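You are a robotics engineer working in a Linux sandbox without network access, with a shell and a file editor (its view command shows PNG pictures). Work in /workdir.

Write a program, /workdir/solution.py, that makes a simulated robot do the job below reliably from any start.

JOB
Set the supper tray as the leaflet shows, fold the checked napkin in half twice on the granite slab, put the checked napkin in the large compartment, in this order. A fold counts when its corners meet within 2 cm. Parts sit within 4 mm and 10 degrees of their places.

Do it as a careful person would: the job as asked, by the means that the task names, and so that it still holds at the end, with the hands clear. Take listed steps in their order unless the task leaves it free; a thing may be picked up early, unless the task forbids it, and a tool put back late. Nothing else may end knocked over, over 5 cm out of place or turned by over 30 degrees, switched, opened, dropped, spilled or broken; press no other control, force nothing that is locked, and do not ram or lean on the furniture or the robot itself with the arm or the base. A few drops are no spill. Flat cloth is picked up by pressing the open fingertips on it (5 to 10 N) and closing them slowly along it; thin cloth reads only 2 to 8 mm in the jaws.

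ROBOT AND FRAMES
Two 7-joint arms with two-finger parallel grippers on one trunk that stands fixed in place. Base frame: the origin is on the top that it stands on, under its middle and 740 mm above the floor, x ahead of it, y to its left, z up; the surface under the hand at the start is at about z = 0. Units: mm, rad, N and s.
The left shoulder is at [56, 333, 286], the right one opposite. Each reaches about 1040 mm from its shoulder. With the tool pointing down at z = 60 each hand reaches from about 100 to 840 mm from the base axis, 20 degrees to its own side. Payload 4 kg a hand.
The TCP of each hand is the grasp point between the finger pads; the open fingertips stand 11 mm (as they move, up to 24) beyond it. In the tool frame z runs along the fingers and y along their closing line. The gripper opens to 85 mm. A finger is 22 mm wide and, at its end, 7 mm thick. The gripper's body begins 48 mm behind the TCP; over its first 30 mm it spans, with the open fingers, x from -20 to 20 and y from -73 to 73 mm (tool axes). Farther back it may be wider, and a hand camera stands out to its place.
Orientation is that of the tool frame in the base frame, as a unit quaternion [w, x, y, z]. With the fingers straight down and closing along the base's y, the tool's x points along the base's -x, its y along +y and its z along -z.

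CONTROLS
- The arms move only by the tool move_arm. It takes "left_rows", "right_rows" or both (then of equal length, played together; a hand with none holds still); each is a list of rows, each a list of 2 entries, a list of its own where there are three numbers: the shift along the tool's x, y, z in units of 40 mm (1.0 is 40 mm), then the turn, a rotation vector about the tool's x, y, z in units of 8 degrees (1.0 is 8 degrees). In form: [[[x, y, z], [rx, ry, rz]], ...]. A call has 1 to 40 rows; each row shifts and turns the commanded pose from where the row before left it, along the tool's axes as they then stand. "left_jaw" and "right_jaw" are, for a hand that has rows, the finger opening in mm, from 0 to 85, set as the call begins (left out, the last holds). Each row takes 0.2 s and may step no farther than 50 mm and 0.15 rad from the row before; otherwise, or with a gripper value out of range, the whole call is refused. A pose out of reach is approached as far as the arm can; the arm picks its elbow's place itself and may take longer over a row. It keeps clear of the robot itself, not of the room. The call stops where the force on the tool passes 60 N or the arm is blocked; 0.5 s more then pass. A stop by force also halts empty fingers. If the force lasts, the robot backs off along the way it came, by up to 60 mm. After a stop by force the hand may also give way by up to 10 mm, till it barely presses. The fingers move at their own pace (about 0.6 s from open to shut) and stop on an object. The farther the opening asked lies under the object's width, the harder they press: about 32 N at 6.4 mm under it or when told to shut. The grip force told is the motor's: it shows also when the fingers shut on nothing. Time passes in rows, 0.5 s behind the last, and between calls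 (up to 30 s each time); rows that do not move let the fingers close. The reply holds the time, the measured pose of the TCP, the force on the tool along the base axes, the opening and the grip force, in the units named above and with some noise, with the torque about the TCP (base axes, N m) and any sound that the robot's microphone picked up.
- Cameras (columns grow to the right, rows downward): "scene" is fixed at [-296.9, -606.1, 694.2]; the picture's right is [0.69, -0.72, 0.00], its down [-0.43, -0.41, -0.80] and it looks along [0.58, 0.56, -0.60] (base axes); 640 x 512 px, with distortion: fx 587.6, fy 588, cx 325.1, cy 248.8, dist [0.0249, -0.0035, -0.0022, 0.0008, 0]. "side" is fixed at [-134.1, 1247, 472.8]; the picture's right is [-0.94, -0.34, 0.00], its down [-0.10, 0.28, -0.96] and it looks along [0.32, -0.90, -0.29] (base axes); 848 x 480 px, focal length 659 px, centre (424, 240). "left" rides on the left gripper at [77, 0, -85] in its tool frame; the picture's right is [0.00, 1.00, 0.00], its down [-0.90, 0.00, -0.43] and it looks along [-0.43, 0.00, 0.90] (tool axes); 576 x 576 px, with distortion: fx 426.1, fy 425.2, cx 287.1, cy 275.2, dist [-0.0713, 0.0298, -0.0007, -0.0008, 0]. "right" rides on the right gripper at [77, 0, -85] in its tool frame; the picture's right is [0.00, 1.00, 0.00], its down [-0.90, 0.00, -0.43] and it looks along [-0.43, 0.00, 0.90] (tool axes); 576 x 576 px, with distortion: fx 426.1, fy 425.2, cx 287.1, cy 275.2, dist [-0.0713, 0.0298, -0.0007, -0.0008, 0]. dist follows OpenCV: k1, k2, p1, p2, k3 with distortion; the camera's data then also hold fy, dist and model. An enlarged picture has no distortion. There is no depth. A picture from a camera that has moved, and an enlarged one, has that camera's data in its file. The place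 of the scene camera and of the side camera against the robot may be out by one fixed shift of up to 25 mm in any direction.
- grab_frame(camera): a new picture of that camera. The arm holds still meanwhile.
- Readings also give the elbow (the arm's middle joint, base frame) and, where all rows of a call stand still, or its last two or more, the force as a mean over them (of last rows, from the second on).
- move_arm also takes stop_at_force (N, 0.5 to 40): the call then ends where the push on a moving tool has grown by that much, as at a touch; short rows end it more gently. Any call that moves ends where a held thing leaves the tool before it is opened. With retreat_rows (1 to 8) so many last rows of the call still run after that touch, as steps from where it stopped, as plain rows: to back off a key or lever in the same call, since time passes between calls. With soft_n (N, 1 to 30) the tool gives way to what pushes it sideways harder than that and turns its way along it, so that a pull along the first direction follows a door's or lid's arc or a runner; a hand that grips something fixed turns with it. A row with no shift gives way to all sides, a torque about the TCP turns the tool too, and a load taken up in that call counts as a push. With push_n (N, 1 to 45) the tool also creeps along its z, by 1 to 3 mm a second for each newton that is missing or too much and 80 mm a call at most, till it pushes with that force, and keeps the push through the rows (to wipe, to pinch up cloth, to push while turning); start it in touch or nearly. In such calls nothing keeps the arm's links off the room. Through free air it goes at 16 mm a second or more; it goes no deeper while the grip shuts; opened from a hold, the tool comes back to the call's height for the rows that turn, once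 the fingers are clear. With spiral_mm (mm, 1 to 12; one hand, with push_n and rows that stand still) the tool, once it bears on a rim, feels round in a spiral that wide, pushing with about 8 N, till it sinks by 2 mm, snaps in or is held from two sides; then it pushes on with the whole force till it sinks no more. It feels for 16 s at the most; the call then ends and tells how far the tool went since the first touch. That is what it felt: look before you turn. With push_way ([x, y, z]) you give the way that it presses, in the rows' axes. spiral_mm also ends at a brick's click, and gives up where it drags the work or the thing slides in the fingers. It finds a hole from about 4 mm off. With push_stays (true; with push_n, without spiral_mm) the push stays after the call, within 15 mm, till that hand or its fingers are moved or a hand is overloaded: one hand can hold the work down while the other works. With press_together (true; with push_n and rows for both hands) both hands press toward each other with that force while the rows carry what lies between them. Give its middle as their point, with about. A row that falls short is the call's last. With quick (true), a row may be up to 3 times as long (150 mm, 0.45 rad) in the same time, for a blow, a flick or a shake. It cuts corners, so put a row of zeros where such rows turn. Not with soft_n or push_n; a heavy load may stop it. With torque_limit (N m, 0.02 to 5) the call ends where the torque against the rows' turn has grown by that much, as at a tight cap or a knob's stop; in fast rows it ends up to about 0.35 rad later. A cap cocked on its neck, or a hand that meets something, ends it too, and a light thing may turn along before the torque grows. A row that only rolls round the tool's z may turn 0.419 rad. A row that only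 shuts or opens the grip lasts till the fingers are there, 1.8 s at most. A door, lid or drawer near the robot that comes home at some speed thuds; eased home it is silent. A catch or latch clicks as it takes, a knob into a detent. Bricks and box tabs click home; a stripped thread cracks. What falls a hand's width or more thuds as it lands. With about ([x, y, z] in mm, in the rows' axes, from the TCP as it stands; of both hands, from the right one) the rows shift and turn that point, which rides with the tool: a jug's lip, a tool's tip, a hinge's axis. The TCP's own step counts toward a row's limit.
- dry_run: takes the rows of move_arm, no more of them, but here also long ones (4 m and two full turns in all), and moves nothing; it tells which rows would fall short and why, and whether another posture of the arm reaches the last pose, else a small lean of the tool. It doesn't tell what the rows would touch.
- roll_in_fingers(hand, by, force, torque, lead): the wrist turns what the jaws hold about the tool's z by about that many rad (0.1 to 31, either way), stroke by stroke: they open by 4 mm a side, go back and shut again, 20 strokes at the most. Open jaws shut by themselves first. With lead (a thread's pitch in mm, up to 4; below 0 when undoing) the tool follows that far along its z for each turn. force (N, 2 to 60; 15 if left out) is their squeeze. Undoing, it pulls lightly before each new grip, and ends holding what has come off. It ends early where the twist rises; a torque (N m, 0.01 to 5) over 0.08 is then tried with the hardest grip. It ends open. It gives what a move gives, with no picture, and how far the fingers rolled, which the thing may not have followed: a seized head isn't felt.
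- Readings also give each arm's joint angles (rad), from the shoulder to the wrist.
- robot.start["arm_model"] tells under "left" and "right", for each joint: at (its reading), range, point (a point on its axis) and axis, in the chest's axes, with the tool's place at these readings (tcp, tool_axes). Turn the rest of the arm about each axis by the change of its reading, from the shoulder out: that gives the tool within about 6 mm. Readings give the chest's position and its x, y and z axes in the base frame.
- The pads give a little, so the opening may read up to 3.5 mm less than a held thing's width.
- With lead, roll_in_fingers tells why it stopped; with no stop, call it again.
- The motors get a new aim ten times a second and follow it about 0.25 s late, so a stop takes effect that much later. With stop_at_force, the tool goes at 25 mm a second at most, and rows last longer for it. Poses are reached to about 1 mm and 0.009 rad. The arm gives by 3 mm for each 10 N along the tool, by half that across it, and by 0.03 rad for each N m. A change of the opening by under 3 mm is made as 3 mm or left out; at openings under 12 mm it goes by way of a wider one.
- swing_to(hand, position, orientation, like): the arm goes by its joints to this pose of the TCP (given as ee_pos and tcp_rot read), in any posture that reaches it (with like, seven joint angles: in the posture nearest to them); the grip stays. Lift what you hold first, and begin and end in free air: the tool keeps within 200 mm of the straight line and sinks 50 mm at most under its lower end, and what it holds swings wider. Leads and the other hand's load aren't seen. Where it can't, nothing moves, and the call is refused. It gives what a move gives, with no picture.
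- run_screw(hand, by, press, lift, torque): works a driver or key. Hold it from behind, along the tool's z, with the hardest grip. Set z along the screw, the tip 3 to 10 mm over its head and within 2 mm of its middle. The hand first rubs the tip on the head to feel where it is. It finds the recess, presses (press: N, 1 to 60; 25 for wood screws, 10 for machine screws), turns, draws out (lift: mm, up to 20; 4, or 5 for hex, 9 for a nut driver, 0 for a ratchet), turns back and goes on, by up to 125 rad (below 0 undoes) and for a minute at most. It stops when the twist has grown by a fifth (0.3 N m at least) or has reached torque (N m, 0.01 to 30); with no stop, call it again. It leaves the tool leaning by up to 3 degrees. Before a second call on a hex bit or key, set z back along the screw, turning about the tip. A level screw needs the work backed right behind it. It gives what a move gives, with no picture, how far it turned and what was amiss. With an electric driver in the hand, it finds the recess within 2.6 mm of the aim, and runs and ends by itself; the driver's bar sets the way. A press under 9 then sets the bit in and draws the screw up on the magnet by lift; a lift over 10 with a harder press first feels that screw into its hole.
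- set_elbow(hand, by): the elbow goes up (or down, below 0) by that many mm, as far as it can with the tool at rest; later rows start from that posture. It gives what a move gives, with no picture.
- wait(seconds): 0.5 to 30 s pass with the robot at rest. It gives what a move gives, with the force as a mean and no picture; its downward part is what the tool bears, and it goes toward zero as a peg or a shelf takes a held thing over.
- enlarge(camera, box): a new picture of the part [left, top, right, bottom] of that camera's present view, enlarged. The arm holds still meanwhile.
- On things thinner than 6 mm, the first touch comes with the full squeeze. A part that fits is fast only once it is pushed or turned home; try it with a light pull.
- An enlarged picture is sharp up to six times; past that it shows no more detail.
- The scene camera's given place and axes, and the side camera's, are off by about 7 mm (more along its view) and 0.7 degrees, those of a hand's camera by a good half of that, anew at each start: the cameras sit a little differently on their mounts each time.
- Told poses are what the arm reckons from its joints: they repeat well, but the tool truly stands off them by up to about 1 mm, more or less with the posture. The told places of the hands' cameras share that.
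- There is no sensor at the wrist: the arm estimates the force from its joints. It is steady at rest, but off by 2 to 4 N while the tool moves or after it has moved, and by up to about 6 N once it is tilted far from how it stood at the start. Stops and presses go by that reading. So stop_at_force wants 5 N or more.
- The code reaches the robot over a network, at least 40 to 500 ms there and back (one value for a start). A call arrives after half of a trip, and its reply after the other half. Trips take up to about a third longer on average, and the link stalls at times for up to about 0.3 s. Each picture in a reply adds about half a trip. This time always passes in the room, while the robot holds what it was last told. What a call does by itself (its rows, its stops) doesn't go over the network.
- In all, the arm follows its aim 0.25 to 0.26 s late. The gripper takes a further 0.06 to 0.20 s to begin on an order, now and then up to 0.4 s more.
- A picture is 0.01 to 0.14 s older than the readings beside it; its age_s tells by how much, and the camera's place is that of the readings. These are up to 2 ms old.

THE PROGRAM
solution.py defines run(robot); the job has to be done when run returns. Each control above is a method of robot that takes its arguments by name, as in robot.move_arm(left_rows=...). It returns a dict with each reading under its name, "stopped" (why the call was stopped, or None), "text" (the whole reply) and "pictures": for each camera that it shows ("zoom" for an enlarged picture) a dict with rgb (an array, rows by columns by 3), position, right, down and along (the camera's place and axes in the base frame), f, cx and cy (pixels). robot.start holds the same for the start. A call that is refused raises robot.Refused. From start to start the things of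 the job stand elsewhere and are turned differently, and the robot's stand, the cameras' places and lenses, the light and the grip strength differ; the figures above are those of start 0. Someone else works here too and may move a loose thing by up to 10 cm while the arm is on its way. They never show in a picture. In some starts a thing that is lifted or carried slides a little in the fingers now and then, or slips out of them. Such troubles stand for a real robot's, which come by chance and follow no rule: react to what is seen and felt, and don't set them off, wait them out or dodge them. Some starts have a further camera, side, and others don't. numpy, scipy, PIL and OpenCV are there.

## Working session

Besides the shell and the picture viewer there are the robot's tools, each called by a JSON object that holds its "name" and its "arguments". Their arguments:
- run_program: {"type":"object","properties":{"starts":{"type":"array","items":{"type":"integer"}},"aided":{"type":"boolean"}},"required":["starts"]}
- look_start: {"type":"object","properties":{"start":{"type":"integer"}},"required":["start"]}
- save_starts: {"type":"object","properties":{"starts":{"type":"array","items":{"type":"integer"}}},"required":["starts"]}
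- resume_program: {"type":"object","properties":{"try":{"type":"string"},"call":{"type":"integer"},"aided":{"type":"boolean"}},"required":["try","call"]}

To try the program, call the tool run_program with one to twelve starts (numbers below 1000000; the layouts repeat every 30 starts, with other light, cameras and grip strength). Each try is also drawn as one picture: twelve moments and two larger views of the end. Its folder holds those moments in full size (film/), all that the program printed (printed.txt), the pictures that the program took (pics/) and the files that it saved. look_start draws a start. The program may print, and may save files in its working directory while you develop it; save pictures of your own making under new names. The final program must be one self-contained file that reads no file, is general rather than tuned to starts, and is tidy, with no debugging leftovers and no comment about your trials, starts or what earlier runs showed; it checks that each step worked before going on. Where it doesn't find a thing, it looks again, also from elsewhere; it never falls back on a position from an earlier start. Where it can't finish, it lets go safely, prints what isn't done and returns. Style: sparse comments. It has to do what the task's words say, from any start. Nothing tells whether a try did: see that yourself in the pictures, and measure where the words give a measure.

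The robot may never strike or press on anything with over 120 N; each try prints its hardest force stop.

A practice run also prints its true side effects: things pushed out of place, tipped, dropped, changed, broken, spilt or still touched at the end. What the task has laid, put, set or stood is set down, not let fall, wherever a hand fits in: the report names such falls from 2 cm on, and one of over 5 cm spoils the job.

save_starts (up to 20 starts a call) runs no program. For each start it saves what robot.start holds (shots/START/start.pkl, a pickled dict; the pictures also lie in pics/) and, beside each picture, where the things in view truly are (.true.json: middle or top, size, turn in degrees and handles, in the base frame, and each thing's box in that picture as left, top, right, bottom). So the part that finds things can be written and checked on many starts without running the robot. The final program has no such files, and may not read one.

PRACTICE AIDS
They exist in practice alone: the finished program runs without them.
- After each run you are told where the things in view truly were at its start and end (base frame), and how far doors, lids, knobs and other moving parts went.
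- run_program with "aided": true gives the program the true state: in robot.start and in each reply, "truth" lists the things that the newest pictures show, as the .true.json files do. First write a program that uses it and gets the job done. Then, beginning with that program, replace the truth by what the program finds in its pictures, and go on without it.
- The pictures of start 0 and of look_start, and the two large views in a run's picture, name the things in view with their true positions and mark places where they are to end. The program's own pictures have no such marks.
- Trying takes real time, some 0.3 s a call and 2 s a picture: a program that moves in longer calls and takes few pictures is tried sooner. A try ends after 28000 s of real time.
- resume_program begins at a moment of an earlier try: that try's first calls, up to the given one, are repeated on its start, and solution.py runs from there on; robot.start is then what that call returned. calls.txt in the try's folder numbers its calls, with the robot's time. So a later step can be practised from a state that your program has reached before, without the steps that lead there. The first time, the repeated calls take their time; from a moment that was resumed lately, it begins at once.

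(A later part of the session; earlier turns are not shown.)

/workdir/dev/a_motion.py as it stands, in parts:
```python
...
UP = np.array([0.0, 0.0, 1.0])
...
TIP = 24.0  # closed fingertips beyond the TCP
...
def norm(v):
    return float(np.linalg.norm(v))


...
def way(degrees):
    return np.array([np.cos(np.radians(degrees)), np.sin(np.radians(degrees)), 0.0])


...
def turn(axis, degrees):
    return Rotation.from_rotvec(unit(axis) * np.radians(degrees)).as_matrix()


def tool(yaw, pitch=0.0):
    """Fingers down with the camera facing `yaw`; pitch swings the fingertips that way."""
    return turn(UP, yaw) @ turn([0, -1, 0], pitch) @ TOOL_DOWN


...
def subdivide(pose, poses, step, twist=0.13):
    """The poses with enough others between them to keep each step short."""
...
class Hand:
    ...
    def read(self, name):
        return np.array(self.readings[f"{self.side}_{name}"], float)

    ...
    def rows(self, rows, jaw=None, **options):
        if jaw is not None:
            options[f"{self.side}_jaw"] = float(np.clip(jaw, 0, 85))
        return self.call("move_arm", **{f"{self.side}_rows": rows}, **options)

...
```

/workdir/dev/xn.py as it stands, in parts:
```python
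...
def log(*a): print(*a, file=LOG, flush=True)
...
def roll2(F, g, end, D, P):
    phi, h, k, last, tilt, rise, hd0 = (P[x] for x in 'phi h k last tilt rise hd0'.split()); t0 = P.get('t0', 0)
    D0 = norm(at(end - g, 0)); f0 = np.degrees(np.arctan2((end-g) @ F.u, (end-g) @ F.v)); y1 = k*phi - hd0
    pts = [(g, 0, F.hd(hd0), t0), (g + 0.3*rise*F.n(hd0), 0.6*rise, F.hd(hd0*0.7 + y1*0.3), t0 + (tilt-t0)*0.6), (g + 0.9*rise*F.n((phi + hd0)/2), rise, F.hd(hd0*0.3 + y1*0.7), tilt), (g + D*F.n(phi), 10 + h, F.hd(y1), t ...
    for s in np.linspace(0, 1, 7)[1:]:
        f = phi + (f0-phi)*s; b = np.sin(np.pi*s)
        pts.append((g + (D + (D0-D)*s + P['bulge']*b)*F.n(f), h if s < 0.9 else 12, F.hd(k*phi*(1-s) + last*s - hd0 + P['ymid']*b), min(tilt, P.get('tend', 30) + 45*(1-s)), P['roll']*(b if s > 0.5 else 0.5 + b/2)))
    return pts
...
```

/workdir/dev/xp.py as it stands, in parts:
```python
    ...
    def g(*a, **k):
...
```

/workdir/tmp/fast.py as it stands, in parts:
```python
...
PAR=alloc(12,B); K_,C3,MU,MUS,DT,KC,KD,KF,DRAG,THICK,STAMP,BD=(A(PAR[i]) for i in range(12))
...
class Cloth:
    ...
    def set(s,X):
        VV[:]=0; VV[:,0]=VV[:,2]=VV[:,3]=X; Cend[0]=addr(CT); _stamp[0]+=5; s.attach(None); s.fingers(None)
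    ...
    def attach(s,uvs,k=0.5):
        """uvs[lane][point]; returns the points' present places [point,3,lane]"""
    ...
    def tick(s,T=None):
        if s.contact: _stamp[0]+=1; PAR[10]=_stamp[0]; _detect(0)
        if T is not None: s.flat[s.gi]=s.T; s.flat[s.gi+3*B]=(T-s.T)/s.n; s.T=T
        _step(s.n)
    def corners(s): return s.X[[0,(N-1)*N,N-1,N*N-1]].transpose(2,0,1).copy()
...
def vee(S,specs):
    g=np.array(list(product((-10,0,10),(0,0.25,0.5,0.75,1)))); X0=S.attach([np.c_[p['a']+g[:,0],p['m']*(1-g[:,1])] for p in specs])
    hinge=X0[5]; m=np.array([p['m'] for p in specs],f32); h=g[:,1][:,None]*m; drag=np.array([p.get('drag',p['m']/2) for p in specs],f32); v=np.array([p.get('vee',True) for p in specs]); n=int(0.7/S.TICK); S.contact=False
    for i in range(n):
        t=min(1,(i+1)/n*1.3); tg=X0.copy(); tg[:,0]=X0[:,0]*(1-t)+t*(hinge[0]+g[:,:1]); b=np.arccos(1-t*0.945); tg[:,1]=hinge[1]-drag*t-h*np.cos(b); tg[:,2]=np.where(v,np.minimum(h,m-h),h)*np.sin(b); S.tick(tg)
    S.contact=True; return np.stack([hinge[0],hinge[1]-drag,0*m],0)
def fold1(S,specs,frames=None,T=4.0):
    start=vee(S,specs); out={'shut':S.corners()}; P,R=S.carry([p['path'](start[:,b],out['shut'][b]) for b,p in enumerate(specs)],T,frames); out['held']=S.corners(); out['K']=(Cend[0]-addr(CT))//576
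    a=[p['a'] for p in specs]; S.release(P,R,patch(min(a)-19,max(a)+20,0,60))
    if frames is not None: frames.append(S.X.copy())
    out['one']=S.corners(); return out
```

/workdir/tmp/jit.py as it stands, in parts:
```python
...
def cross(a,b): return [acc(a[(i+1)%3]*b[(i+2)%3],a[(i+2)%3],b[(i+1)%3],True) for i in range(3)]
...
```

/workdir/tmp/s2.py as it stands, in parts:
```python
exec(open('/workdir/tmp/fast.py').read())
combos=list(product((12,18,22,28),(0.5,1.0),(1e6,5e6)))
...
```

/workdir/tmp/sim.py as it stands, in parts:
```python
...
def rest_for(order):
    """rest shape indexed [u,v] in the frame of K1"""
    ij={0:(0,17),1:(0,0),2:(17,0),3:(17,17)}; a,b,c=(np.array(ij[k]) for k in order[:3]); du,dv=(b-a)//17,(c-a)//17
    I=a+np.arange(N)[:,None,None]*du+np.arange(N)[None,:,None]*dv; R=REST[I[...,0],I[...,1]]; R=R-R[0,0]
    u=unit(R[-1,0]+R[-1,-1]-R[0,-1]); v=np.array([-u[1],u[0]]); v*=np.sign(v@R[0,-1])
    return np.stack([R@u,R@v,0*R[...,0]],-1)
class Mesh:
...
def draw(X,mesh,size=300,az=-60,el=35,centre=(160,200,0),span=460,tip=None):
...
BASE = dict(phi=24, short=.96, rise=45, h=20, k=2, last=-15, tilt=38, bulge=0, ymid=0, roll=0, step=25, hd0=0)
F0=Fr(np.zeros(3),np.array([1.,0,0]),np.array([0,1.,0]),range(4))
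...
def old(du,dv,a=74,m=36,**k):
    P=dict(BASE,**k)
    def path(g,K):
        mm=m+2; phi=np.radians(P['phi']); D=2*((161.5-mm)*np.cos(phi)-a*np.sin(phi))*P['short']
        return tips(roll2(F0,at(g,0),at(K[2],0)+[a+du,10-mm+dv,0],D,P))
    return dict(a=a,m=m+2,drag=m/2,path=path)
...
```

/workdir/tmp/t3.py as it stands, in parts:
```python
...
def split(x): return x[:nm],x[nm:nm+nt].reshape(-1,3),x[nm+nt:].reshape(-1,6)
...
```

```bash
cd /workdir; python - <<'EOF'
s=open('tmp/fast.py').read()
s=s.replace("g=np.array(list(product((-10,0,10),(0,0.25,0.5,0.75,1)))); X0=S.attach([np.c_[p['a']+g[:,0],p['m']*(1-g[:,1])] for p in specs])","g=np.array(list(product((-1,0,1),(0,0.25,0.5,0.75,1)))); hw=np.array([p.get('hw',10) for p in specs]); base=np.array([p.get('base',1) for p in specs])/19; X0=S.attach([np.c_[p['a']+g[:,0]*p.get('hw',10),p['m']*(1-g[:,1])] for p in specs],specs[0].get('kg',0.5))")
s=s.replace("t*(hinge[0]+g[:,:1]); b=np.arccos(1-t*0.945)","t*(hinge[0]+g[:,:1]*hw); b=np.arccos(1-t*(1-base))")
s=s.replace("tg[:,1]=hinge[1]-drag*t-h*np.cos(b)","tg[:,1]=hinge[1]-(drag-19*base)*t-h*np.cos(b)")
s=s.replace("out={'shut':S.corners()};","[S.tick(S.T) for _ in range(20)]; out={'shut':S.corners(),'top0':S.X[:,2].max(0)};")
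s=s.replace("out['one']=S.corners(); return out","out['one']=S.corners(); out['top']=S.X[:,2].max(0); return out")
open('tmp/fast.py','w').write(s)
EOF
cat > tmp/cal.py <<'EOF'
exec(open('/workdir/tmp/fast.py').read())
import json
rng=np.random.default_rng(int(sys.argv[1])); end=time.time()+float(sys.argv[2])
DATA=[((0,0,-15),(13,-63,-7,19,5,0,-7,18)),((0,0,-8),(12,-67,-10,14,4,-3,-10,15)),((0,-8,-15),(11,-70,-7,12,6,-7,-7,12)),((-5,0,-15),(8,-66,-15,26,-2,-4,-15,26)),((0,-8,-2),(13,-75,-7,-91,6,-14,-8,-91)),((5,-10,-8),(23,-80,5,-22,9,-9,5,-22)),((-5,-5,-8),(8,-75,-8,-46,0,-11,-8,-46)),((0,-3,-15),(17,-65,-8,14,5,-3,-8,14))]
ME={d:Mesh(rest_for([3,0,2,1]),d) for d in(-1,1)}
while time.time()<end:
    diag=int(rng.choice([-1,1])); k=float(np.exp(rng.uniform(np.log(1e5),np.log(6e6)))); drag=float(np.exp(rng.uniform(np.log(0.5),np.log(12)))); kg=float(rng.choice([.1,.5]))
    Ps=[dict(diag=diag,k=k,drag=drag,kg=kg,c=rng.uniform(10,30),mu=rng.uniform(.3,1.2),mus=rng.uniform(.3,1.2),hw=rng.uniform(2,13),base=rng.uniform(1,6)) for _ in range(2)]; lane=lambda n:np.repeat([p[n] for p in Ps],8)
    S=Cloth(ME[diag],c=lane('c'),k=k,mu=lane('mu'),mus=lane('mus'),drag=drag,edges=0)
    out=fold1(S,[dict(old(du,dv,last=l),hw=p['hw'],base=p['base'],kg=kg) for p in Ps for (du,dv,l),_ in DATA],T=5)
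    H,K=out['held'],out['one']; E=np.concatenate([H[:,0]-H[:,2],H[:,1]-H[:,3],K[:,0]-K[:,2],K[:,1]-K[:,3]],1).reshape(16,4,3)[...,:2].reshape(2,8,8)
    for i,p in enumerate(Ps): print(json.dumps(dict(p,E=E[i].round().tolist(),shut=out['shut'][8*i,:,:2].round().tolist(),top=out['top'][8*i:8*i+8].round().tolist())),flush=True)
EOF
export OMP_NUM_THREADS=1; (python tmp/cal.py 1 300 > tmp/cal1.jsonl &) ; python tmp/cal.py 2 300 > tmp/cal2.jsonl; sleep 3; cat > tmp/cal_an.py <<'EOF'
import json,glob,numpy as np
exec([l for l in open('/workdir/tmp/cal.py') if l.startswith('DATA')][0]); R=np.array([d[1] for d in DATA]); rows=[json.loads(l) for f in glob.glob('/workdir/tmp/cal?.jsonl') for l in open(f)]
for r in rows:
    e=np.linalg.norm((np.array(r['E'])-R).reshape(8,4,2),axis=-1); r['parts']=np.minimum(np.nan_to_num(e,nan=99),35).mean(0); r['s']=np.linalg.norm(np.array(r['shut'])-[(18,-12),(316,-11),(-15,304),(307,313)],axis=1); r['loss']=r['parts'].sum()+0.5*np.nan_to_num(r['s'].sum(),nan=99)
rows.sort(key=lambda r:r['loss']); print(len(rows))
for r in rows[:22]: print('%.0f'%r['loss'],r['parts'].round(),r['s'].round(),'d%d k%.1e'%(r['diag'],r['k']),*['%s %.2f'%(n,r[n]) for n in 'c mu mus drag hw base kg'.split()],'top',np.median(r['top']))
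print(np.array(rows[0]['E']).astype(int),rows[0]['shut'])
EOF
python tmp/cal_an.py
```

```text
1314
65 [13. 16.  9. 17.] [14.  5.  2.  1.] d-1 k2.7e+06 c 29.62 mu 0.41 mus 1.08 drag 1.01 hw 8.89 base 1.63 kg 0.50 top 23.0
68 [10. 17. 10. 19.] [14.  4.  3.  1.] d-1 k5.7e+06 c 28.58 mu 0.35 mus 0.95 drag 3.58 hw 8.83 base 2.22 kg 0.10 top 24.0
75 [14. 16. 10. 17.] [16.  7.  6.  4.] d-1 k2.4e+06 c 22.98 mu 0.46 mus 0.99 drag 9.56 hw 6.66 base 4.49 kg 0.50 top 20.0
77 [13. 16.  9. 17.] [18. 10.  8.  8.] d-1 k1.4e+06 c 21.86 mu 0.53 mus 1.06 drag 7.51 hw 7.60 base 3.55 kg 0.10 top 19.5
80 [11. 16. 14. 19.] [14.  8.  9.  8.] d1 k9.3e+05 c 27.32 mu 0.48 mus 0.99 drag 0.54 hw 9.68 base 5.97 kg 0.50 top 17.0
80 [11. 17. 12. 19.] [18.  9.  8.  7.] d-1 k1.7e+06 c 22.04 mu 0.50 mus 1.14 drag 6.41 hw 3.23 base 5.95 kg 0.50 top 19.5
80 [ 6. 17. 12. 19.] [19. 11. 12. 10.] d-1 k1.1e+06 c 27.38 mu 0.67 mus 1.11 drag 2.98 hw 5.02 base 3.02 kg 0.10 top 19.5
83 [12. 21. 13. 20.] [15.  7.  5.  5.] d-1 k2.0e+06 c 27.89 mu 0.54 mus 1.19 drag 7.00 hw 6.29 base 3.49 kg 0.50 top 20.0
83 [12. 23. 12. 19.] [16.  7.  5.  4.] d-1 k2.9e+06 c 24.40 mu 0.42 mus 0.73 drag 5.89 hw 5.94 base 3.72 kg 0.10 top 24.5
83 [15. 14. 13. 18.] [15. 10. 12.  9.] d1 k9.7e+05 c 29.26 mu 0.54 mus 0.94 drag 9.48 hw 12.61 base 4.81 kg 0.10 top 19.0
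84 [13. 20. 15. 19.] [13.  7.  6.  6.] d1 k1.9e+06 c 28.08 mu 0.39 mus 0.64 drag 6.46 hw 7.02 base 5.46 kg 0.50 top 20.0
86 [19. 25. 11. 17.] [15.  4.  4.  4.] d1 k2.4e+06 c 22.32 mu 0.32 mus 0.78 drag 5.80 hw 12.57 base 3.28 kg 0.50 top 19.5
86 [13. 23. 16. 21.] [14.  5.  3.  3.] d-1 k3.9e+06 c 28.45 mu 0.44 mus 0.66 drag 0.97 hw 10.10 base 2.00 kg 0.10 top 23.0
86 [ 8. 17. 16. 23.] [16. 10.  9.  8.] d-1 k1.1e+06 c 26.04 mu 0.50 mus 0.91 drag 6.60 hw 7.68 base 5.34 kg 0.50 top 18.0
88 [ 8. 19. 15. 22.] [17. 11.  9.  9.] d-1 k7.7e+05 c 24.95 mu 0.49 mus 1.05 drag 0.73 hw 9.15 base 5.09 kg 0.50 top 20.0
88 [17. 21. 14. 19.] [16.  8.  5.  5.] d-1 k1.9e+06 c 24.94 mu 0.50 mus 0.72 drag 7.30 hw 9.77 base 1.75 kg 0.10 top 20.0
89 [17. 25. 10. 23.] [16.  6.  2.  4.] d-1 k3.4e+06 c 23.16 mu 0.59 mus 1.08 drag 1.60 hw 5.62 base 1.17 kg 0.10 top 23.0
90 [13. 24. 16. 21.] [16.  7.  5.  5.] d-1 k3.8e+06 c 28.61 mu 1.00 mus 0.68 drag 1.36 hw 5.20 base 1.78 kg 0.10 top 22.5
90 [13. 23. 15. 20.] [16.  9.  6.  6.] d-1 k2.8e+06 c 28.11 mu 0.96 mus 1.19 drag 3.03 hw 5.36 base 1.59 kg 0.10 top 22.5
90 [15. 18. 22. 17.] [16.  8.  6.  5.] d-1 k1.8e+06 c 20.40 mu 0.36 mus 0.45 drag 0.75 hw 5.44 base 4.54 kg 0.50 top 20.5
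90 [17. 23. 15. 21.] [14.  6.  4.  4.] d-1 k5.1e+06 c 28.15 mu 1.08 mus 0.88 drag 4.44 hw 7.75 base 2.79 kg 0.50 top 22.0
90 [18. 23. 14. 22.] [15.  6.  2.  3.] d-1 k4.6e+06 c 25.51 mu 0.96 mus 1.18 drag 7.63 hw 2.62 base 1.25 kg 0.50 top 21.5
[[ 11 -53  -5  25   5  14   4  19]
 [ 13 -53   0  18   3  10   3  19]
 [ 14 -63  -4  17  -2  -8  -5  15]
 [ 10 -56  -8  27   2   8   1  19]
 [ 14 -60   8 -12  14  -8  14 -20]
 [ 16 -60   7  -3  13  -9  13 -20]
 [ 11 -61  -2  13  -1  -9  -3  10]
 [ 13 -58  -4  21   0   2  -1  19]] [[6.0, -5.0], [321.0, -10.0], [-15.0, 306.0], [308.0, 314.0]]
```

```bash
cd /workdir; cat > tmp/opt.py <<'EOF'
exec(open('/workdir/tmp/fast.py').read())
import pickle, json
def cma(f,x0,sd,gens,lam,name,sigma=1.0,seed=0,limit=1e9):
    rng=np.random.default_rng(seed); n=len(x0); mu=lam//2; w=np.log(mu+.5)-np.log(np.arange(1,mu+1)); w/=w.sum(); me=1/(w**2).sum(); t0=time.time()
    cc,cs=(4+me/n)/(n+4+2*me/n),(me+2)/(n+me+5); c1=2/((n+1.3)**2+me); cm=min(1-c1,2*(me-2+1/me)/((n+2)**2+me)); ds=1+cs+2*max(0,np.sqrt((me-1)/(n+1))-1)
    m=np.zeros(n); C=np.eye(n); pc,ps=np.zeros(n),np.zeros(n); chi=np.sqrt(n)*(1-1/(4*n))
    for g in range(gens):
        D,Bm=np.linalg.eigh(C); D=np.sqrt(D); z=rng.standard_normal((lam//2,n)); y=(np.vstack([z,-z])*D)@Bm.T; L,info=f(x0+sd*(m+sigma*y),rng); i=np.argsort(L)[:mu]; yw=w@y[i]; m+=sigma*yw
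        ps=(1-cs)*ps+np.sqrt(cs*(2-cs)*me)*(Bm@((Bm.T@yw)/D)); pc=(1-cc)*pc+np.sqrt(cc*(2-cc)*me)*yw; C=(1-c1-cm)*C+c1*np.outer(pc,pc)+cm*(y[i].T*w)@y[i]; sigma=min(sigma*np.exp(cs/ds*(norm(ps)/chi-1)),1.5)
        pickle.dump(x0+sd*m,open('/workdir/tmp/%s.pkl'%name,'wb'))
        if g%10==0 or g==gens-1 or time.time()-t0>limit: print(g,'%.0fs'%(time.time()-t0),'loss %.1f best %.1f'%(np.median(L),L.min()),'sigma %.2f'%sigma,info,flush=True)
        if time.time()-t0>limit: break
    return x0+sd*m
def domain(rng,n=None): return dict(c=rng.uniform(19,29,n),mu=rng.uniform(.35,.6,n),mus=rng.uniform(.8,1.2,n))
ME={}
def mesh_of(order,diag=-1):
    key=(tuple(order),diag)
    if key not in ME: ME[key]=Mesh(rest_for(order),diag)
    return ME[key]
_last=[None,None]
def cloth(mesh,c,mu,mus,k=2.5e6,drag=3.0,edges=0):
    key=(id(mesh),k,edges)
    if _last[0]!=key: _last[:]=key,Cloth(mesh,k=k,edges=edges)
    S=_last[1]; PAR[1]=np.asarray(c,float)**3; PAR[2]=mu; PAR[3]=mus; PAR[8]=1-drag*S.dt; S.set(mesh.R[...,None]); S.contact=True; return S
def way_tips(g,W,step=25):
    """W rows: u, v, z, yaw, tilt (, pitch)"""
    P=[]
    for u,v,z,y,t,*r in W: hd=90-y; R=turn(np.cross(UP,way(hd)),t)@turn(way(hd),r[0] if r else 0)@tool(hd-90); P.append((g+[u,v,z]-TIP*R[:,2],R))
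    return [(p+TIP*r[:,2],r) for p,r in [P[0]]+subdivide(P[0],P[1:],step)]
def grid_of(S): return S.X.reshape(N,N,3,B)
def score1(S):
    G=grid_of(S); d=np.linalg.norm((G[:,0]-G[:,-1])[:,:2],axis=1); d3=np.linalg.norm((G[:,3]-G[:,-4])[:,:2],axis=1); soft=lambda x:40*np.log1p(x/40)
    return np.nan_to_num(0.3*soft(d.mean(0))+0.2*soft(d3.mean(0))+0.25*soft(d[0])+0.25*soft(d[-1]),nan=200),np.maximum(d[0],d[-1])
def sheet(S,frames,lanes,name='s0',**k): cv2.imwrite('/workdir/tmp/%s.png'%name,np.vstack([np.hstack([draw(f[:,:,b],S.m,**k) for f in frames]) for b in lanes]))
EOF
cat > tmp/o1.py <<'EOF'
exec(open('/workdir/tmp/opt.py').read())
def build(x):
    W=x[:30].reshape(6,5).copy(); W[:,2]=np.maximum(W[:,2],8); W[:,4]=np.clip(W[:,4],-20,[30,38,38,38,34,30]); return W
def evaluate(xs,rng,order=None,frames=None,dom=None,same=False):
    S=cloth(mesh_of(order or [[1,2,0,3],[3,0,2,1]][rng.integers(2)]),**(dom or domain(rng)),drag=rng.uniform(1,7)); specs=[]; n=rng.normal(0,1.5,(16,3)) if not same else np.zeros((16,3)); hw,base=rng.uniform(6,11),rng.uniform(1.5,5)
    for x,e in zip(xs,n):
        W=build(x); W[:,:2]+=np.linspace(0.3,1,6)[:,None]*e[:2]
        specs.append(dict(a=x[30]+e[2],m=38,drag=18,hw=hw,base=base,path=lambda g,K,W=W:way_tips(g,[np.zeros(5),*W])))
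    out=fold1(S,specs,frames,T=4.5); return S,out
def f(X,rng):
    L=np.zeros(len(X)); ok=[]
    for r in range(2):
        seed=rng.integers(1<<30)
        for i in range(0,len(X),16): S,_=evaluate(X[i:i+16],np.random.default_rng(seed),same=True); l,e=score1(S); L[i:i+16]+=l/2; ok+=list(e<15)
    for i,x in enumerate(X): W=x[:30].reshape(6,5); L[i]+=0.1*np.abs(W-build(x)).sum()+0.0005*(W[:,3]**2+W[:,4]**2).mean()
    return L,'ok %.2f'%np.mean(ok)
def start(a):
    g=np.array([a,20.,0]); phi=24*(161-a)/87 if a>74 else 24+(74-a)*0.08; D=2*((161.5-38)*np.cos(np.radians(phi))-min(a,74)*np.sin(np.radians(phi)))*.96
    pts=roll2(F0,g,np.array([a-15,304-28-6,0]),D,dict(BASE,phi=phi,last=-15*(a<120))); return np.r_[np.ravel([[*(p-g)[:2],h,90-hd,t] for p,h,hd,t,*_ in [pts[i] for i in(1,2,3,5,7,9)]]),a]
if __name__=='__main__':
    a=float(sys.argv[1]); x0=start(a); sd=np.r_[np.tile([12,12,12,12,8.],6),8]; sd[25:28]=4,4,5
    x=cma(f,x0,sd,200,32,'o1_%d'%a,limit=float(sys.argv[2])); print(build(x).round().astype(int).tolist(),x[30])
EOF
export OMP_NUM_THREADS=1; (python tmp/o1.py 150 540 > tmp/r1.txt 2>&1 &) ; python tmp/o1.py 74 540; sleep 6; cat tmp/r1.txt
```

```text
0 5s loss 19.8 best 12.3 sigma 0.95 ok 0.09
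10 50s loss 17.8 best 9.1 sigma 0.72 ok 0.14
20 93s loss 11.0 best 8.4 sigma 0.46 ok 0.09
30 132s loss 13.2 best 7.3 sigma 0.36 ok 0.08
40 171s loss 13.6 best 6.7 sigma 0.31 ok 0.20
50 210s loss 8.3 best 6.6 sigma 0.26 ok 0.80
60 249s loss 8.4 best 7.1 sigma 0.24 ok 0.23
70 287s loss 7.4 best 6.6 sigma 0.19 ok 0.89
80 325s loss 19.4 best 7.1 sigma 0.18 ok 0.14
90 361s loss 13.5 best 7.2 sigma 0.17 ok 0.33
100 398s loss 9.2 best 7.5 sigma 0.14 ok 0.11
110 434s loss 10.0 best 7.9 sigma 0.15 ok 0.38
120 470s loss 8.0 best 6.7 sigma 0.13 ok 0.42
130 505s loss 12.4 best 9.9 sigma 0.12 ok 0.05
140 541s loss 10.7 best 7.7 sigma 0.09 ok 0.11
[[0, 30, 50, 2, 11], [-14, 15, 24, 27, 20], [48, 170, 46, 39, 36], [49, 181, 16, 29, 32], [15, 237, 30, -3, 28], [-8, 250, 11, -18, 13]] 65.79837571167171
0 6s loss 20.8 best 12.2 sigma 0.93 ok 0.02
10 53s loss 21.3 best 9.9 sigma 0.58 ok 0.00
20 94s loss 11.0 best 8.1 sigma 0.42 ok 0.05
30 133s loss 13.0 best 7.8 sigma 0.34 ok 0.00
40 173s loss 10.0 best 7.8 sigma 0.28 ok 0.00
50 211s loss 10.0 best 7.9 sigma 0.22 ok 0.09
60 250s loss 9.9 best 7.8 sigma 0.18 ok 0.00
70 287s loss 12.8 best 7.9 sigma 0.17 ok 0.00
80 325s loss 14.8 best 8.2 sigma 0.15 ok 0.00
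90 361s loss 9.2 best 8.4 sigma 0.13 ok 0.00
100 398s loss 9.0 best 8.0 sigma 0.12 ok 0.00
110 434s loss 8.4 best 7.8 sigma 0.11 ok 0.00
120 469s loss 8.0 best 7.6 sigma 0.09 ok 0.00
130 504s loss 8.9 best 8.2 sigma 0.07 ok 0.00
140 540s loss 13.3 best 8.9 sigma 0.05 ok 0.00
141 543s loss 8.4 best 7.7 sigma 0.05 ok 0.00
[[-9, 19, 34, 20, 24], [-4, 35, 55, 7, 21], [14, 236, 31, 6, 28], [-5, 255, 12, -13, 21], [-7, 229, 25, -10, 29], [-7, 251, 11, -12, 20]] 146.128986803826
```

```bash
cd /workdir; cat > tmp/v1.py <<'EOF'
__name__='x'; exec(open('/workdir/tmp/o1.py').read())
ims=[]
for name in sys.argv[1:]:
    x=pickle.load(open('/workdir/tmp/%s.pkl'%name,'rb')); rng=np.random.default_rng(1)
    for order in ([1,2,0,3],[3,0,2,1]):
        dom=domain(rng,16); dom['c']=np.linspace(18,30,16); fr=[]; S,out=evaluate([x]*16,rng,order,fr,dom); K=out['one']
        print(name,order,' '.join('%d,%d/%d,%d'%(*(k[0]-k[2])[:2],*(k[1]-k[3])[:2]) for k in K))
    ims+=[np.hstack([draw(fr[i][:,:,b],S.m) for i in(1,3,4,5,9,-1)]) for b in(4,11)]
cv2.imwrite('/workdir/tmp/s0.png',np.vstack(ims))
EOF
OMP_NUM_THREADS=1 python tmp/v1.py o1_74 o1_150
```

```text
o1_74 [1, 2, 0, 3] 82,-93/6,-17 60,-65/1,1 83,-89/7,-15 81,-87/4,-7 3,-6/3,2 1,-8/1,4 3,-5/3,3 0,-6/0,8 0,-8/0,7 3,-11/3,-3 0,-12/0,1 1,-13/1,-2 3,-6/4,0 0,-9/0,4 3,-8/3,0 1,-2/1,9
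o1_74 [3, 0, 2, 1] 3,-37/2,-26 5,3/4,9 0,2/0,18 0,3/0,18 0,4/0,18 -1,0/-1,18 1,4/0,18 0,0/-1,18 -2,-7/-3,13 39,-37/13,-109 -3,-5/-4,17 8,-9/8,-12 5,-10/5,-6 0,-11/0,5 0,-12/0,2 5,-9/6,-6
o1_150 [1, 2, 0, 3] 24,-77/-2,-37 0,-56/-2,-37 3,-57/0,-44 1,-18/1,-6 0,-18/0,-3 -1,-18/-2,1 -1,-18/-1,0 -1,-18/-1,0 -1,-18/-1,0 0,-18/0,-4 0,-18/0,-4 9,-18/9,-24 1,-18/1,-5 1,-18/1,-6 4,-18/4,-13 1,-18/1,-6
o1_150 [3, 0, 2, 1] 0,-37/0,-16 0,3/0,20 -2,0/-3,22 -2,2/-2,24 -1,4/-1,23 -2,2/-2,23 0,6/0,21 0,1/0,18 0,1/0,18 0,0/0,18 -1,-1/-1,18 0,2/0,18 3,9/3,18 -1,-1/-1,18 -2,-5/-2,16 -2,-10/-2,9
```

View /workdir/tmp/s0.png

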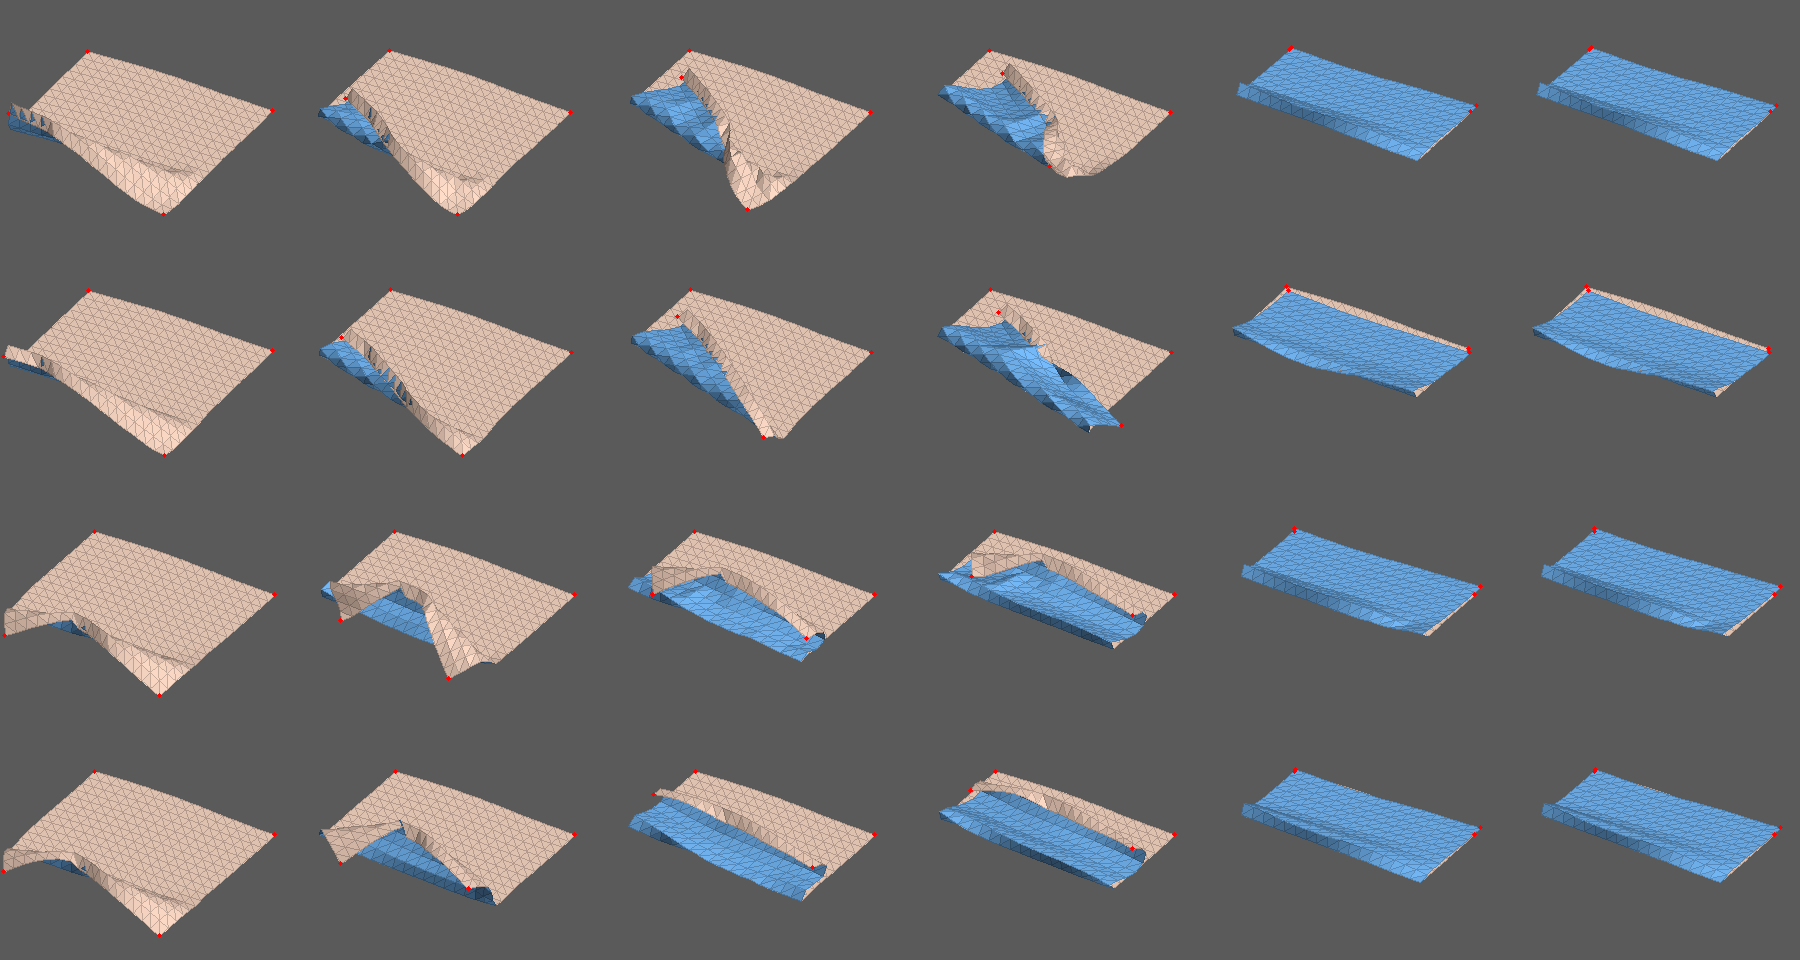

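```bash
cd /workdir; cat >> tmp/cal_an.py <<'EOF'
print()
for r in rows:
    E=np.array(r['E']); r['l2']=np.minimum(np.abs(E[:,3]-R[:,3]),60).mean()+0.3*r['parts'][0]
rows.sort(key=lambda r:r['l2'])
for r in rows[:14]: print('%.0f'%r['l2'],np.array(r['E'])[:,3].astype(int),np.array(r['E'])[0,[0,1,4,5]].astype(int),r['s'].round().astype(int),'d%d k%.1e'%(r['diag'],r['k']),*['%s %.2f'%(n,r[n]) for n in 'c mu mus drag hw base'.split()],'top',np.median(r['top']))
EOF
python tmp/cal_an.py | tail -15; for n in 005 006 007 008 009 010 011 012; do echo == $n; for d in $(ls -d runs/${n}_* | head -6); do echo "${d##*start} $(grep -h -m1 '^variant\|^LOC variant' $d/log.txt | cut -c1-70) $(grep -h -E '^LOC' $d/log.txt | head -3 | tail -1 | cut -c4-100| tr '\n' ' ')"| sed "s/, /,/g;s/'//g"; done; done
```

```text
19 [ 20  19 -21  20 -22 -21 -23  12] [ 11 -58   9  24] [17 11  9  9] d-1 k7.7e+05 c 24.95 mu 0.49 mus 1.05 drag 0.73 hw 9.15 base 5.09 top 20.0
20 [ 23   2   2  17 -24 -16 -15  16] [ 12 -57   5  13] [14  4  3  1] d-1 k5.7e+06 c 28.58 mu 0.35 mus 0.95 drag 3.58 hw 8.83 base 2.22 top 24.0
20 [ 23  22 -19  21 -20 -20 -19  19] [  9 -60  11  28] [20 14 15 14] d-1 k5.2e+05 c 29.28 mu 0.60 mus 0.87 drag 4.58 hw 6.49 base 5.74 top 20.0
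20 [ 24  19   0  25 -21  -9  -5  20] [  9 -58   9  24] [16 10  9  8] d-1 k1.1e+06 c 26.04 mu 0.50 mus 0.91 drag 6.60 hw 7.68 base 5.34 top 18.0
21 [ 21  15 -19  10 -20 -20 -20   3] [ 11 -57   9  25] [19 13 13 13] d-1 k4.5e+05 c 24.23 mu 0.48 mus 0.87 drag 1.11 hw 11.02 base 5.66 top 20.0
21 [ 21  17  10  23 -40  -3  11  19] [ 10 -56   7  18] [18  9  8  7] d-1 k1.7e+06 c 22.04 mu 0.50 mus 1.14 drag 6.41 hw 3.23 base 5.95 top 19.5
21 [21 20  3 23 -2 -8 12 17] [ 11 -62   8  21] [19 11 12 10] d-1 k1.1e+06 c 27.38 mu 0.67 mus 1.11 drag 2.98 hw 5.02 base 3.02 top 19.5
22 [ 21  18  12  25 -37  -3  18  19] [  8 -56   4  12] [18 10  8  8] d-1 k1.4e+06 c 21.86 mu 0.53 mus 1.06 drag 7.51 hw 7.60 base 3.55 top 19.5
22 [ 31  21   3  26 -11 -12  -3  22] [  7 -53   0  20] [14  8  9  8] d1 k9.3e+05 c 27.32 mu 0.48 mus 0.99 drag 0.54 hw 9.68 base 5.97 top 17.0
23 [ 21  20 -21   3 -22 -21 -22   0] [ 11 -60   9  23] [17 11  9  9] d-1 k8.3e+05 c 25.34 mu 0.48 mus 0.70 drag 3.23 hw 6.37 base 4.95 top 21.0
23 [ 24  22  -5  24  -4 -14   2  21] [  7 -58   8  25] [20 14 17 14] d-1 k4.1e+05 c 26.25 mu 0.70 mus 0.91 drag 7.73 hw 3.66 base 5.36 top 17.5
23 [ 28  19  19  -4 -45 -41 -20  20] [  7 -53  95 -84] [16  8  6  5] d-1 k1.8e+06 c 20.40 mu 0.36 mus 0.45 drag 0.75 hw 5.44 base 4.54 top 20.5
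24 [ 37  26  18  42 -83 -63 -46  26] [  1 -35  -4  18] [15  4  2  3] d1 k1.6e+06 c 23.20 mu 0.46 mus 1.11 drag 0.79 hw 11.81 base 1.90 top 19.5
24 [23 18 17 26  0 -4 20 18] [  7 -56   4  19] [15 10 12  9] d1 k9.7e+05 c 29.26 mu 0.54 mus 0.94 drag 9.48 hw 12.61 base 4.81 top 19.0
== 005
12  
3  
33  
35  
4  
5  
== 006
12  
3  
33  
35  
4  
5  
== 007
27  
29  
3  
33  
34  
35  
== 008
3  
33  
34  
35  
4  
5  
== 009
304 variant 0 45 45 30 35  b [[117,143,19],[308,-8,9],[-8,308,9],[316,316,9]] 44.0 0.9 
334 variant 0 45 45 60 35  b [[-15,-15,9],[305,-11,9],[-10,307,9],[313,313,9]] 11.0 1.0 
364 variant 0 45 30 30 35  b [[82,254,35],[335,93,10],[-10,305,9],[314,315,9]] 43.0 0.65 
394 variant 0 45 30 60 35  b [[4,16,11],[309,-8,9],[-8,309,9],[316,316,9]] 20.0 1.0 
424 variant 0 45 35 100 35  b [[3,3,9],[307,-10,9],[-10,306,9],[314,314,9]] 15.0 1.0 
454 variant 55 0 28 35 40  b [[106,185,59],[307,-6,17],[-9,300,9],[314,317,9]] 59.0 0.79 
== 010
366 variant (75,25,20,45,1,1)  end [[-4,280,21],[312,297,9],[-20,301,9],[304,305,9]] 38.0 0.53 
396 variant (75,25,40,45,1,1)  end [[17,243,52],[259,179,31],[-17,310,9],[306,300,9]] 52.0 0.49 
426 variant (100,20,20,45,1,1)  end [[90,177,10],[301,291,10],[-16,303,9],[308,299,9]] 26.0 0.53 
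456 variant (100,20,40,45,1,1)  end [[89,192,31],[291,261,10],[-16,298,9],[307,295,9]] 43.0 0.5 
486 variant (100,30,30,45,1,1)  end [[105,208,10],[302,289,10],[-14,313,9],[310,299,9]] 25.0 0.54 
516 variant (100,10,30,45,1,0.6)  end [[98,215,25],[290,230,20],[-17,301,9],[307,295,9]] 37.0 0.46 
== 011
1021 variant (45,28,22,45,45) (30,20,20,45,40)  end [[13,301,23],[302,189,10],[-23,314,9],[301,312,9]] 36.0 0.54 
1051 variant (45,28,14,45,28) (45,20,20,45,40)  end [[11,305,22],[303,190,10],[-25,310,9],[298,307,9]] 34.0 0.54 
1081 variant (55,34,14,45,28) (60,15,20,45,40)  end [[17,312,13],[295,188,10],[-24,319,9],[300,308,9]] 32.0 0.54 
1111 variant (45,28,14,25,28) (75,0,25,45,45)  end [[8,293,24],[307,229,9],[-30,323,9],[293,308,9]] 40.0 0.58 
1141 variant (55,24,14,45,28) (45,25,30,45,45)  end [[-8,-11,9],[302,-17,9],[-20,306,9],[303,306,9]] 19.0 1.0 
1171 variant (45,34,14,45,45) (30,20,20,45,40)  end [[7,298,25],[300,190,10],[-26,306,9],[298,307,9]] 33.0 0.53 
== 012
1441 variant (roll,75,24,20,2,0)  one [[23,-20,9],[311,-17,9],[-23,294,9],[301,306,9]] 28.0 1.0 K1-K3 [  46 -314] K2-K4 
1471 variant (roll,90,22,20,2,0)  one [[-8,306,10],[306,282,9],[-28,307,9],[295,316,9]] 37.0 0.54 K1-K3 [20 -1] K2-K4 [ 
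1501 variant (roll,105,20,20,2,0)  one [[68,219,10],[303,285,10],[-17,301,9],[306,310,9]] 38.0 0.5 K1-K3 [ 85 -82] K2-K4 
1531 variant (roll,60,26,20,2,-25)  one [[-15,278,42],[258,173,26],[-30,294,9],[294,309,9]] 42.0 0.49 K1-K3 [ 15 -16] K2- 
1561 variant (roll,75,24,20,2,-25)  one [[-19,300,11],[295,332,9],[-23,298,9],[301,312,9]] 24.0 0.54 K1-K3 [4 2] K2-K4 [- 
1591 variant (roll,90,22,20,2.5,0)  one [[1,-8,9],[322,-4,9],[-12,313,9],[311,320,9]] 10.0 1.0 K1-K3 [  13 -321] K2-K4 [  grep: runs/005_start12/log.txt: No such file or directory
grep: runs/005_start12/log.txt: No such file or directory
grep: runs/005_start3/log.txt: No such file or directory
grep: runs/005_start3/log.txt: No such file or directory
grep: runs/005_start33/log.txt: No such file or directory
grep: runs/005_start33/log.txt: No such file or directory
grep: runs/005_start35/log.txt: No such file or directory
grep: runs/005_start35/log.txt: No such file or directory
grep: runs/005_start4/log.txt: No such file or directory
grep: runs/005_start4/log.txt: No such file or directory
grep: runs/005_start5/log.txt: No such file or directory
grep: runs/005_start5/log.txt: No such file or directory
```

```bash
cd /workdir; grep -l "rest.npy\|restW" tmp/*.py; ls -la --time-style=full-iso tmp/rest*.npy tmp/t3[0-2].py; cat $(grep -l "restW" tmp/t*.py | tail -1) | cut -c1-240; python -c "
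import json;t=json.load(open(__import__('glob').glob('shots/0/pics/*scene*.true.json')[0]));print([x for x in (t if isinstance(t,list) else t['things']) if 'napkin' in x['name']])"; grep -h '^LOC shut' runs/02[0-2]_*/log.txt | grep -o 'top [0-9]*.*' | sed 's/\[.*sp/sp/' | awk '$4>400{print $2}' | sort | uniq -c
```

```text
tmp/sim.py
tmp/t31.py
tmp/t32.py
-rw-r--r-- 1 agent agent 5312 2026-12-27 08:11:40.756559112 +0000 tmp/rest.npy
-rw-r--r-- 1 agent agent  576 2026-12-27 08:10:31.900039807 +0000 tmp/restW.npy
-rw-r--r-- 1 agent agent  258 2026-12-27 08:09:26.844779074 +0000 tmp/t30.py
-rw-r--r-- 1 agent agent 1936 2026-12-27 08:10:30.106440473 +0000 tmp/t31.py
-rw-r--r-- 1 agent agent  973 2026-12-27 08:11:40.021228676 +0000 tmp/t32.py
exec(open('/workdir/tmp/vl.py').read())
r=[r for r in records('030_start5521') if r['tag']=='flat'][0]; V=view_of(r)
C=np.array(r['truth']['checked napkin']['own_corners']); c=C.mean(0)
P=grid(at(c,9.5),0,200); rgb=V.sample(P,V.colours()); O=see_napkin(V,at(c,9.5))
m=np.zeros(P.shape[:2],np.uint8); cv2.fillPoly(m,[np.int32((O.points-P[0,0])[:,1::-1])],1); m=cv2.erode(m,disc(2))
s=np.log(rgb[...,0]/rgb[...,1]); s=(s-s[m>0].mean())*m
T=323.5/11; ph=[]
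for ax in (0,1):
    t=P[...,ax]-c[ax]; z=s*np.exp(-2j*np.pi*t/T); z=ndimage.gaussian_filter(z.real,15)+1j*ndimage.gaussian_filter(z.imag,15)
    a=np.angle(z); a[:,200]=np.unwrap(a[:,200]); a=np.unwrap(a-a[:,200:201]+0,axis=1); a=a-a[:,200:201]+np.unwrap(np.angle(z)[:,200])[:,None]
    ph.append(t+a*T/2/np.pi)
inner=cv2.erode(m,disc(16))>0
M=np.stack([p[inner] for p in ph],1)[::7]; X=(P[inner][:,:2]-c[:2])[::7]
def basis(M,d=6): return np.stack([(M[:,0]/160)**i*(M[:,1]/160)**j for i in range(d+1) for j in range(d+1-i)],1)
# material origin from the corners
from scipy.optimize import least_squares
sg=np.array([[-1,1],[-1,-1],[1,-1],[1,1]])*161.75
W=np.linalg.lstsq(basis(M,3),X,rcond=None)[0]
o=least_squares(lambda o:(basis(sg+o,3)@W-(C[:,:2]-c[:2])).ravel(),M.mean(0)).x; M=M-o; print(o)
Mx=np.vstack([M,np.repeat(sg,60,0)]); Xx=np.vstack([X,np.repeat(C[:,:2]-c[:2],60,0)])
B=basis(Mx,6); W=np.linalg.solve(B.T@B+1e-2*np.eye(B.shape[1]),B.T@Xx); print('rms',np.abs(B@W-Xx).std(),np.abs(B@W-Xx).max())
np.save('/workdir/tmp/restW.npy',W)
g=np.linspace(-161.75,161.75,18); G=np.stack(np.meshgrid(g,g,indexing='ij'),-1).reshape(-1,2); R=(basis(G)@W).reshape(18,18,2); np.save('/workdir/tmp/rest.npy',R)
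D=R-G.reshape(18,18,2); print(D[::2,::2,0].round().astype(int)); print(D[::2,::2,1].round().astype(int))
im=plan_view(V,c,185,9.5,0.4)
for p in plan_px(R.reshape(-1,2)+c[:2],c,185,0.4): cv2.circle(im,tuple(map(int,p)),2,(255,0,0),-1)
cv2.imwrite('/workdir/tmp/m1.png',im)
[{'name': 'checked napkin', 'centre': [371.0, -241.0, 8.0], 'corners': [[202.0, -392.0, 9.0], [525.0, -406.0, 9.0], [532.0, -82.0, 9.0], [209.0, -69.0, 9.0]], 'top_z': 11.0, 'own_corners': [[209.0, -69.0, 9.0], [202.0, -392.0, 9.0], [525.0, -406.0, 9.0], [532.0, -82.0, 9.0]], 'lies_open': 1.0, 'box': [293, 239, 567, 422]}]
      1 20
      1 21
      6 22
     12 23
      7 24
      3 25
      2 26
      1 29
      2 31
      1 36
```

```bash
cd /workdir; ls runs/*/pics/*zoom.png | wc -l; python - <<'EOF'
import cv2,glob,numpy as np
g=sorted(glob.glob('runs/00[5-9]*/pics/*zoom.png')); print(len(g))
a=cv2.imread('runs/030_start5521/pics/029_right.png')[0:330,230:560]; b=cv2.imread('runs/021_start4683/pics/023_right.png')[30:360,80:410]
up=lambda x:cv2.resize(x,(880,880),interpolation=cv2.INTER_CUBIC)
cv2.imwrite('tmp/m1.png',np.hstack([up(a),up(b)]))
EOF
```

```text
147
78
```

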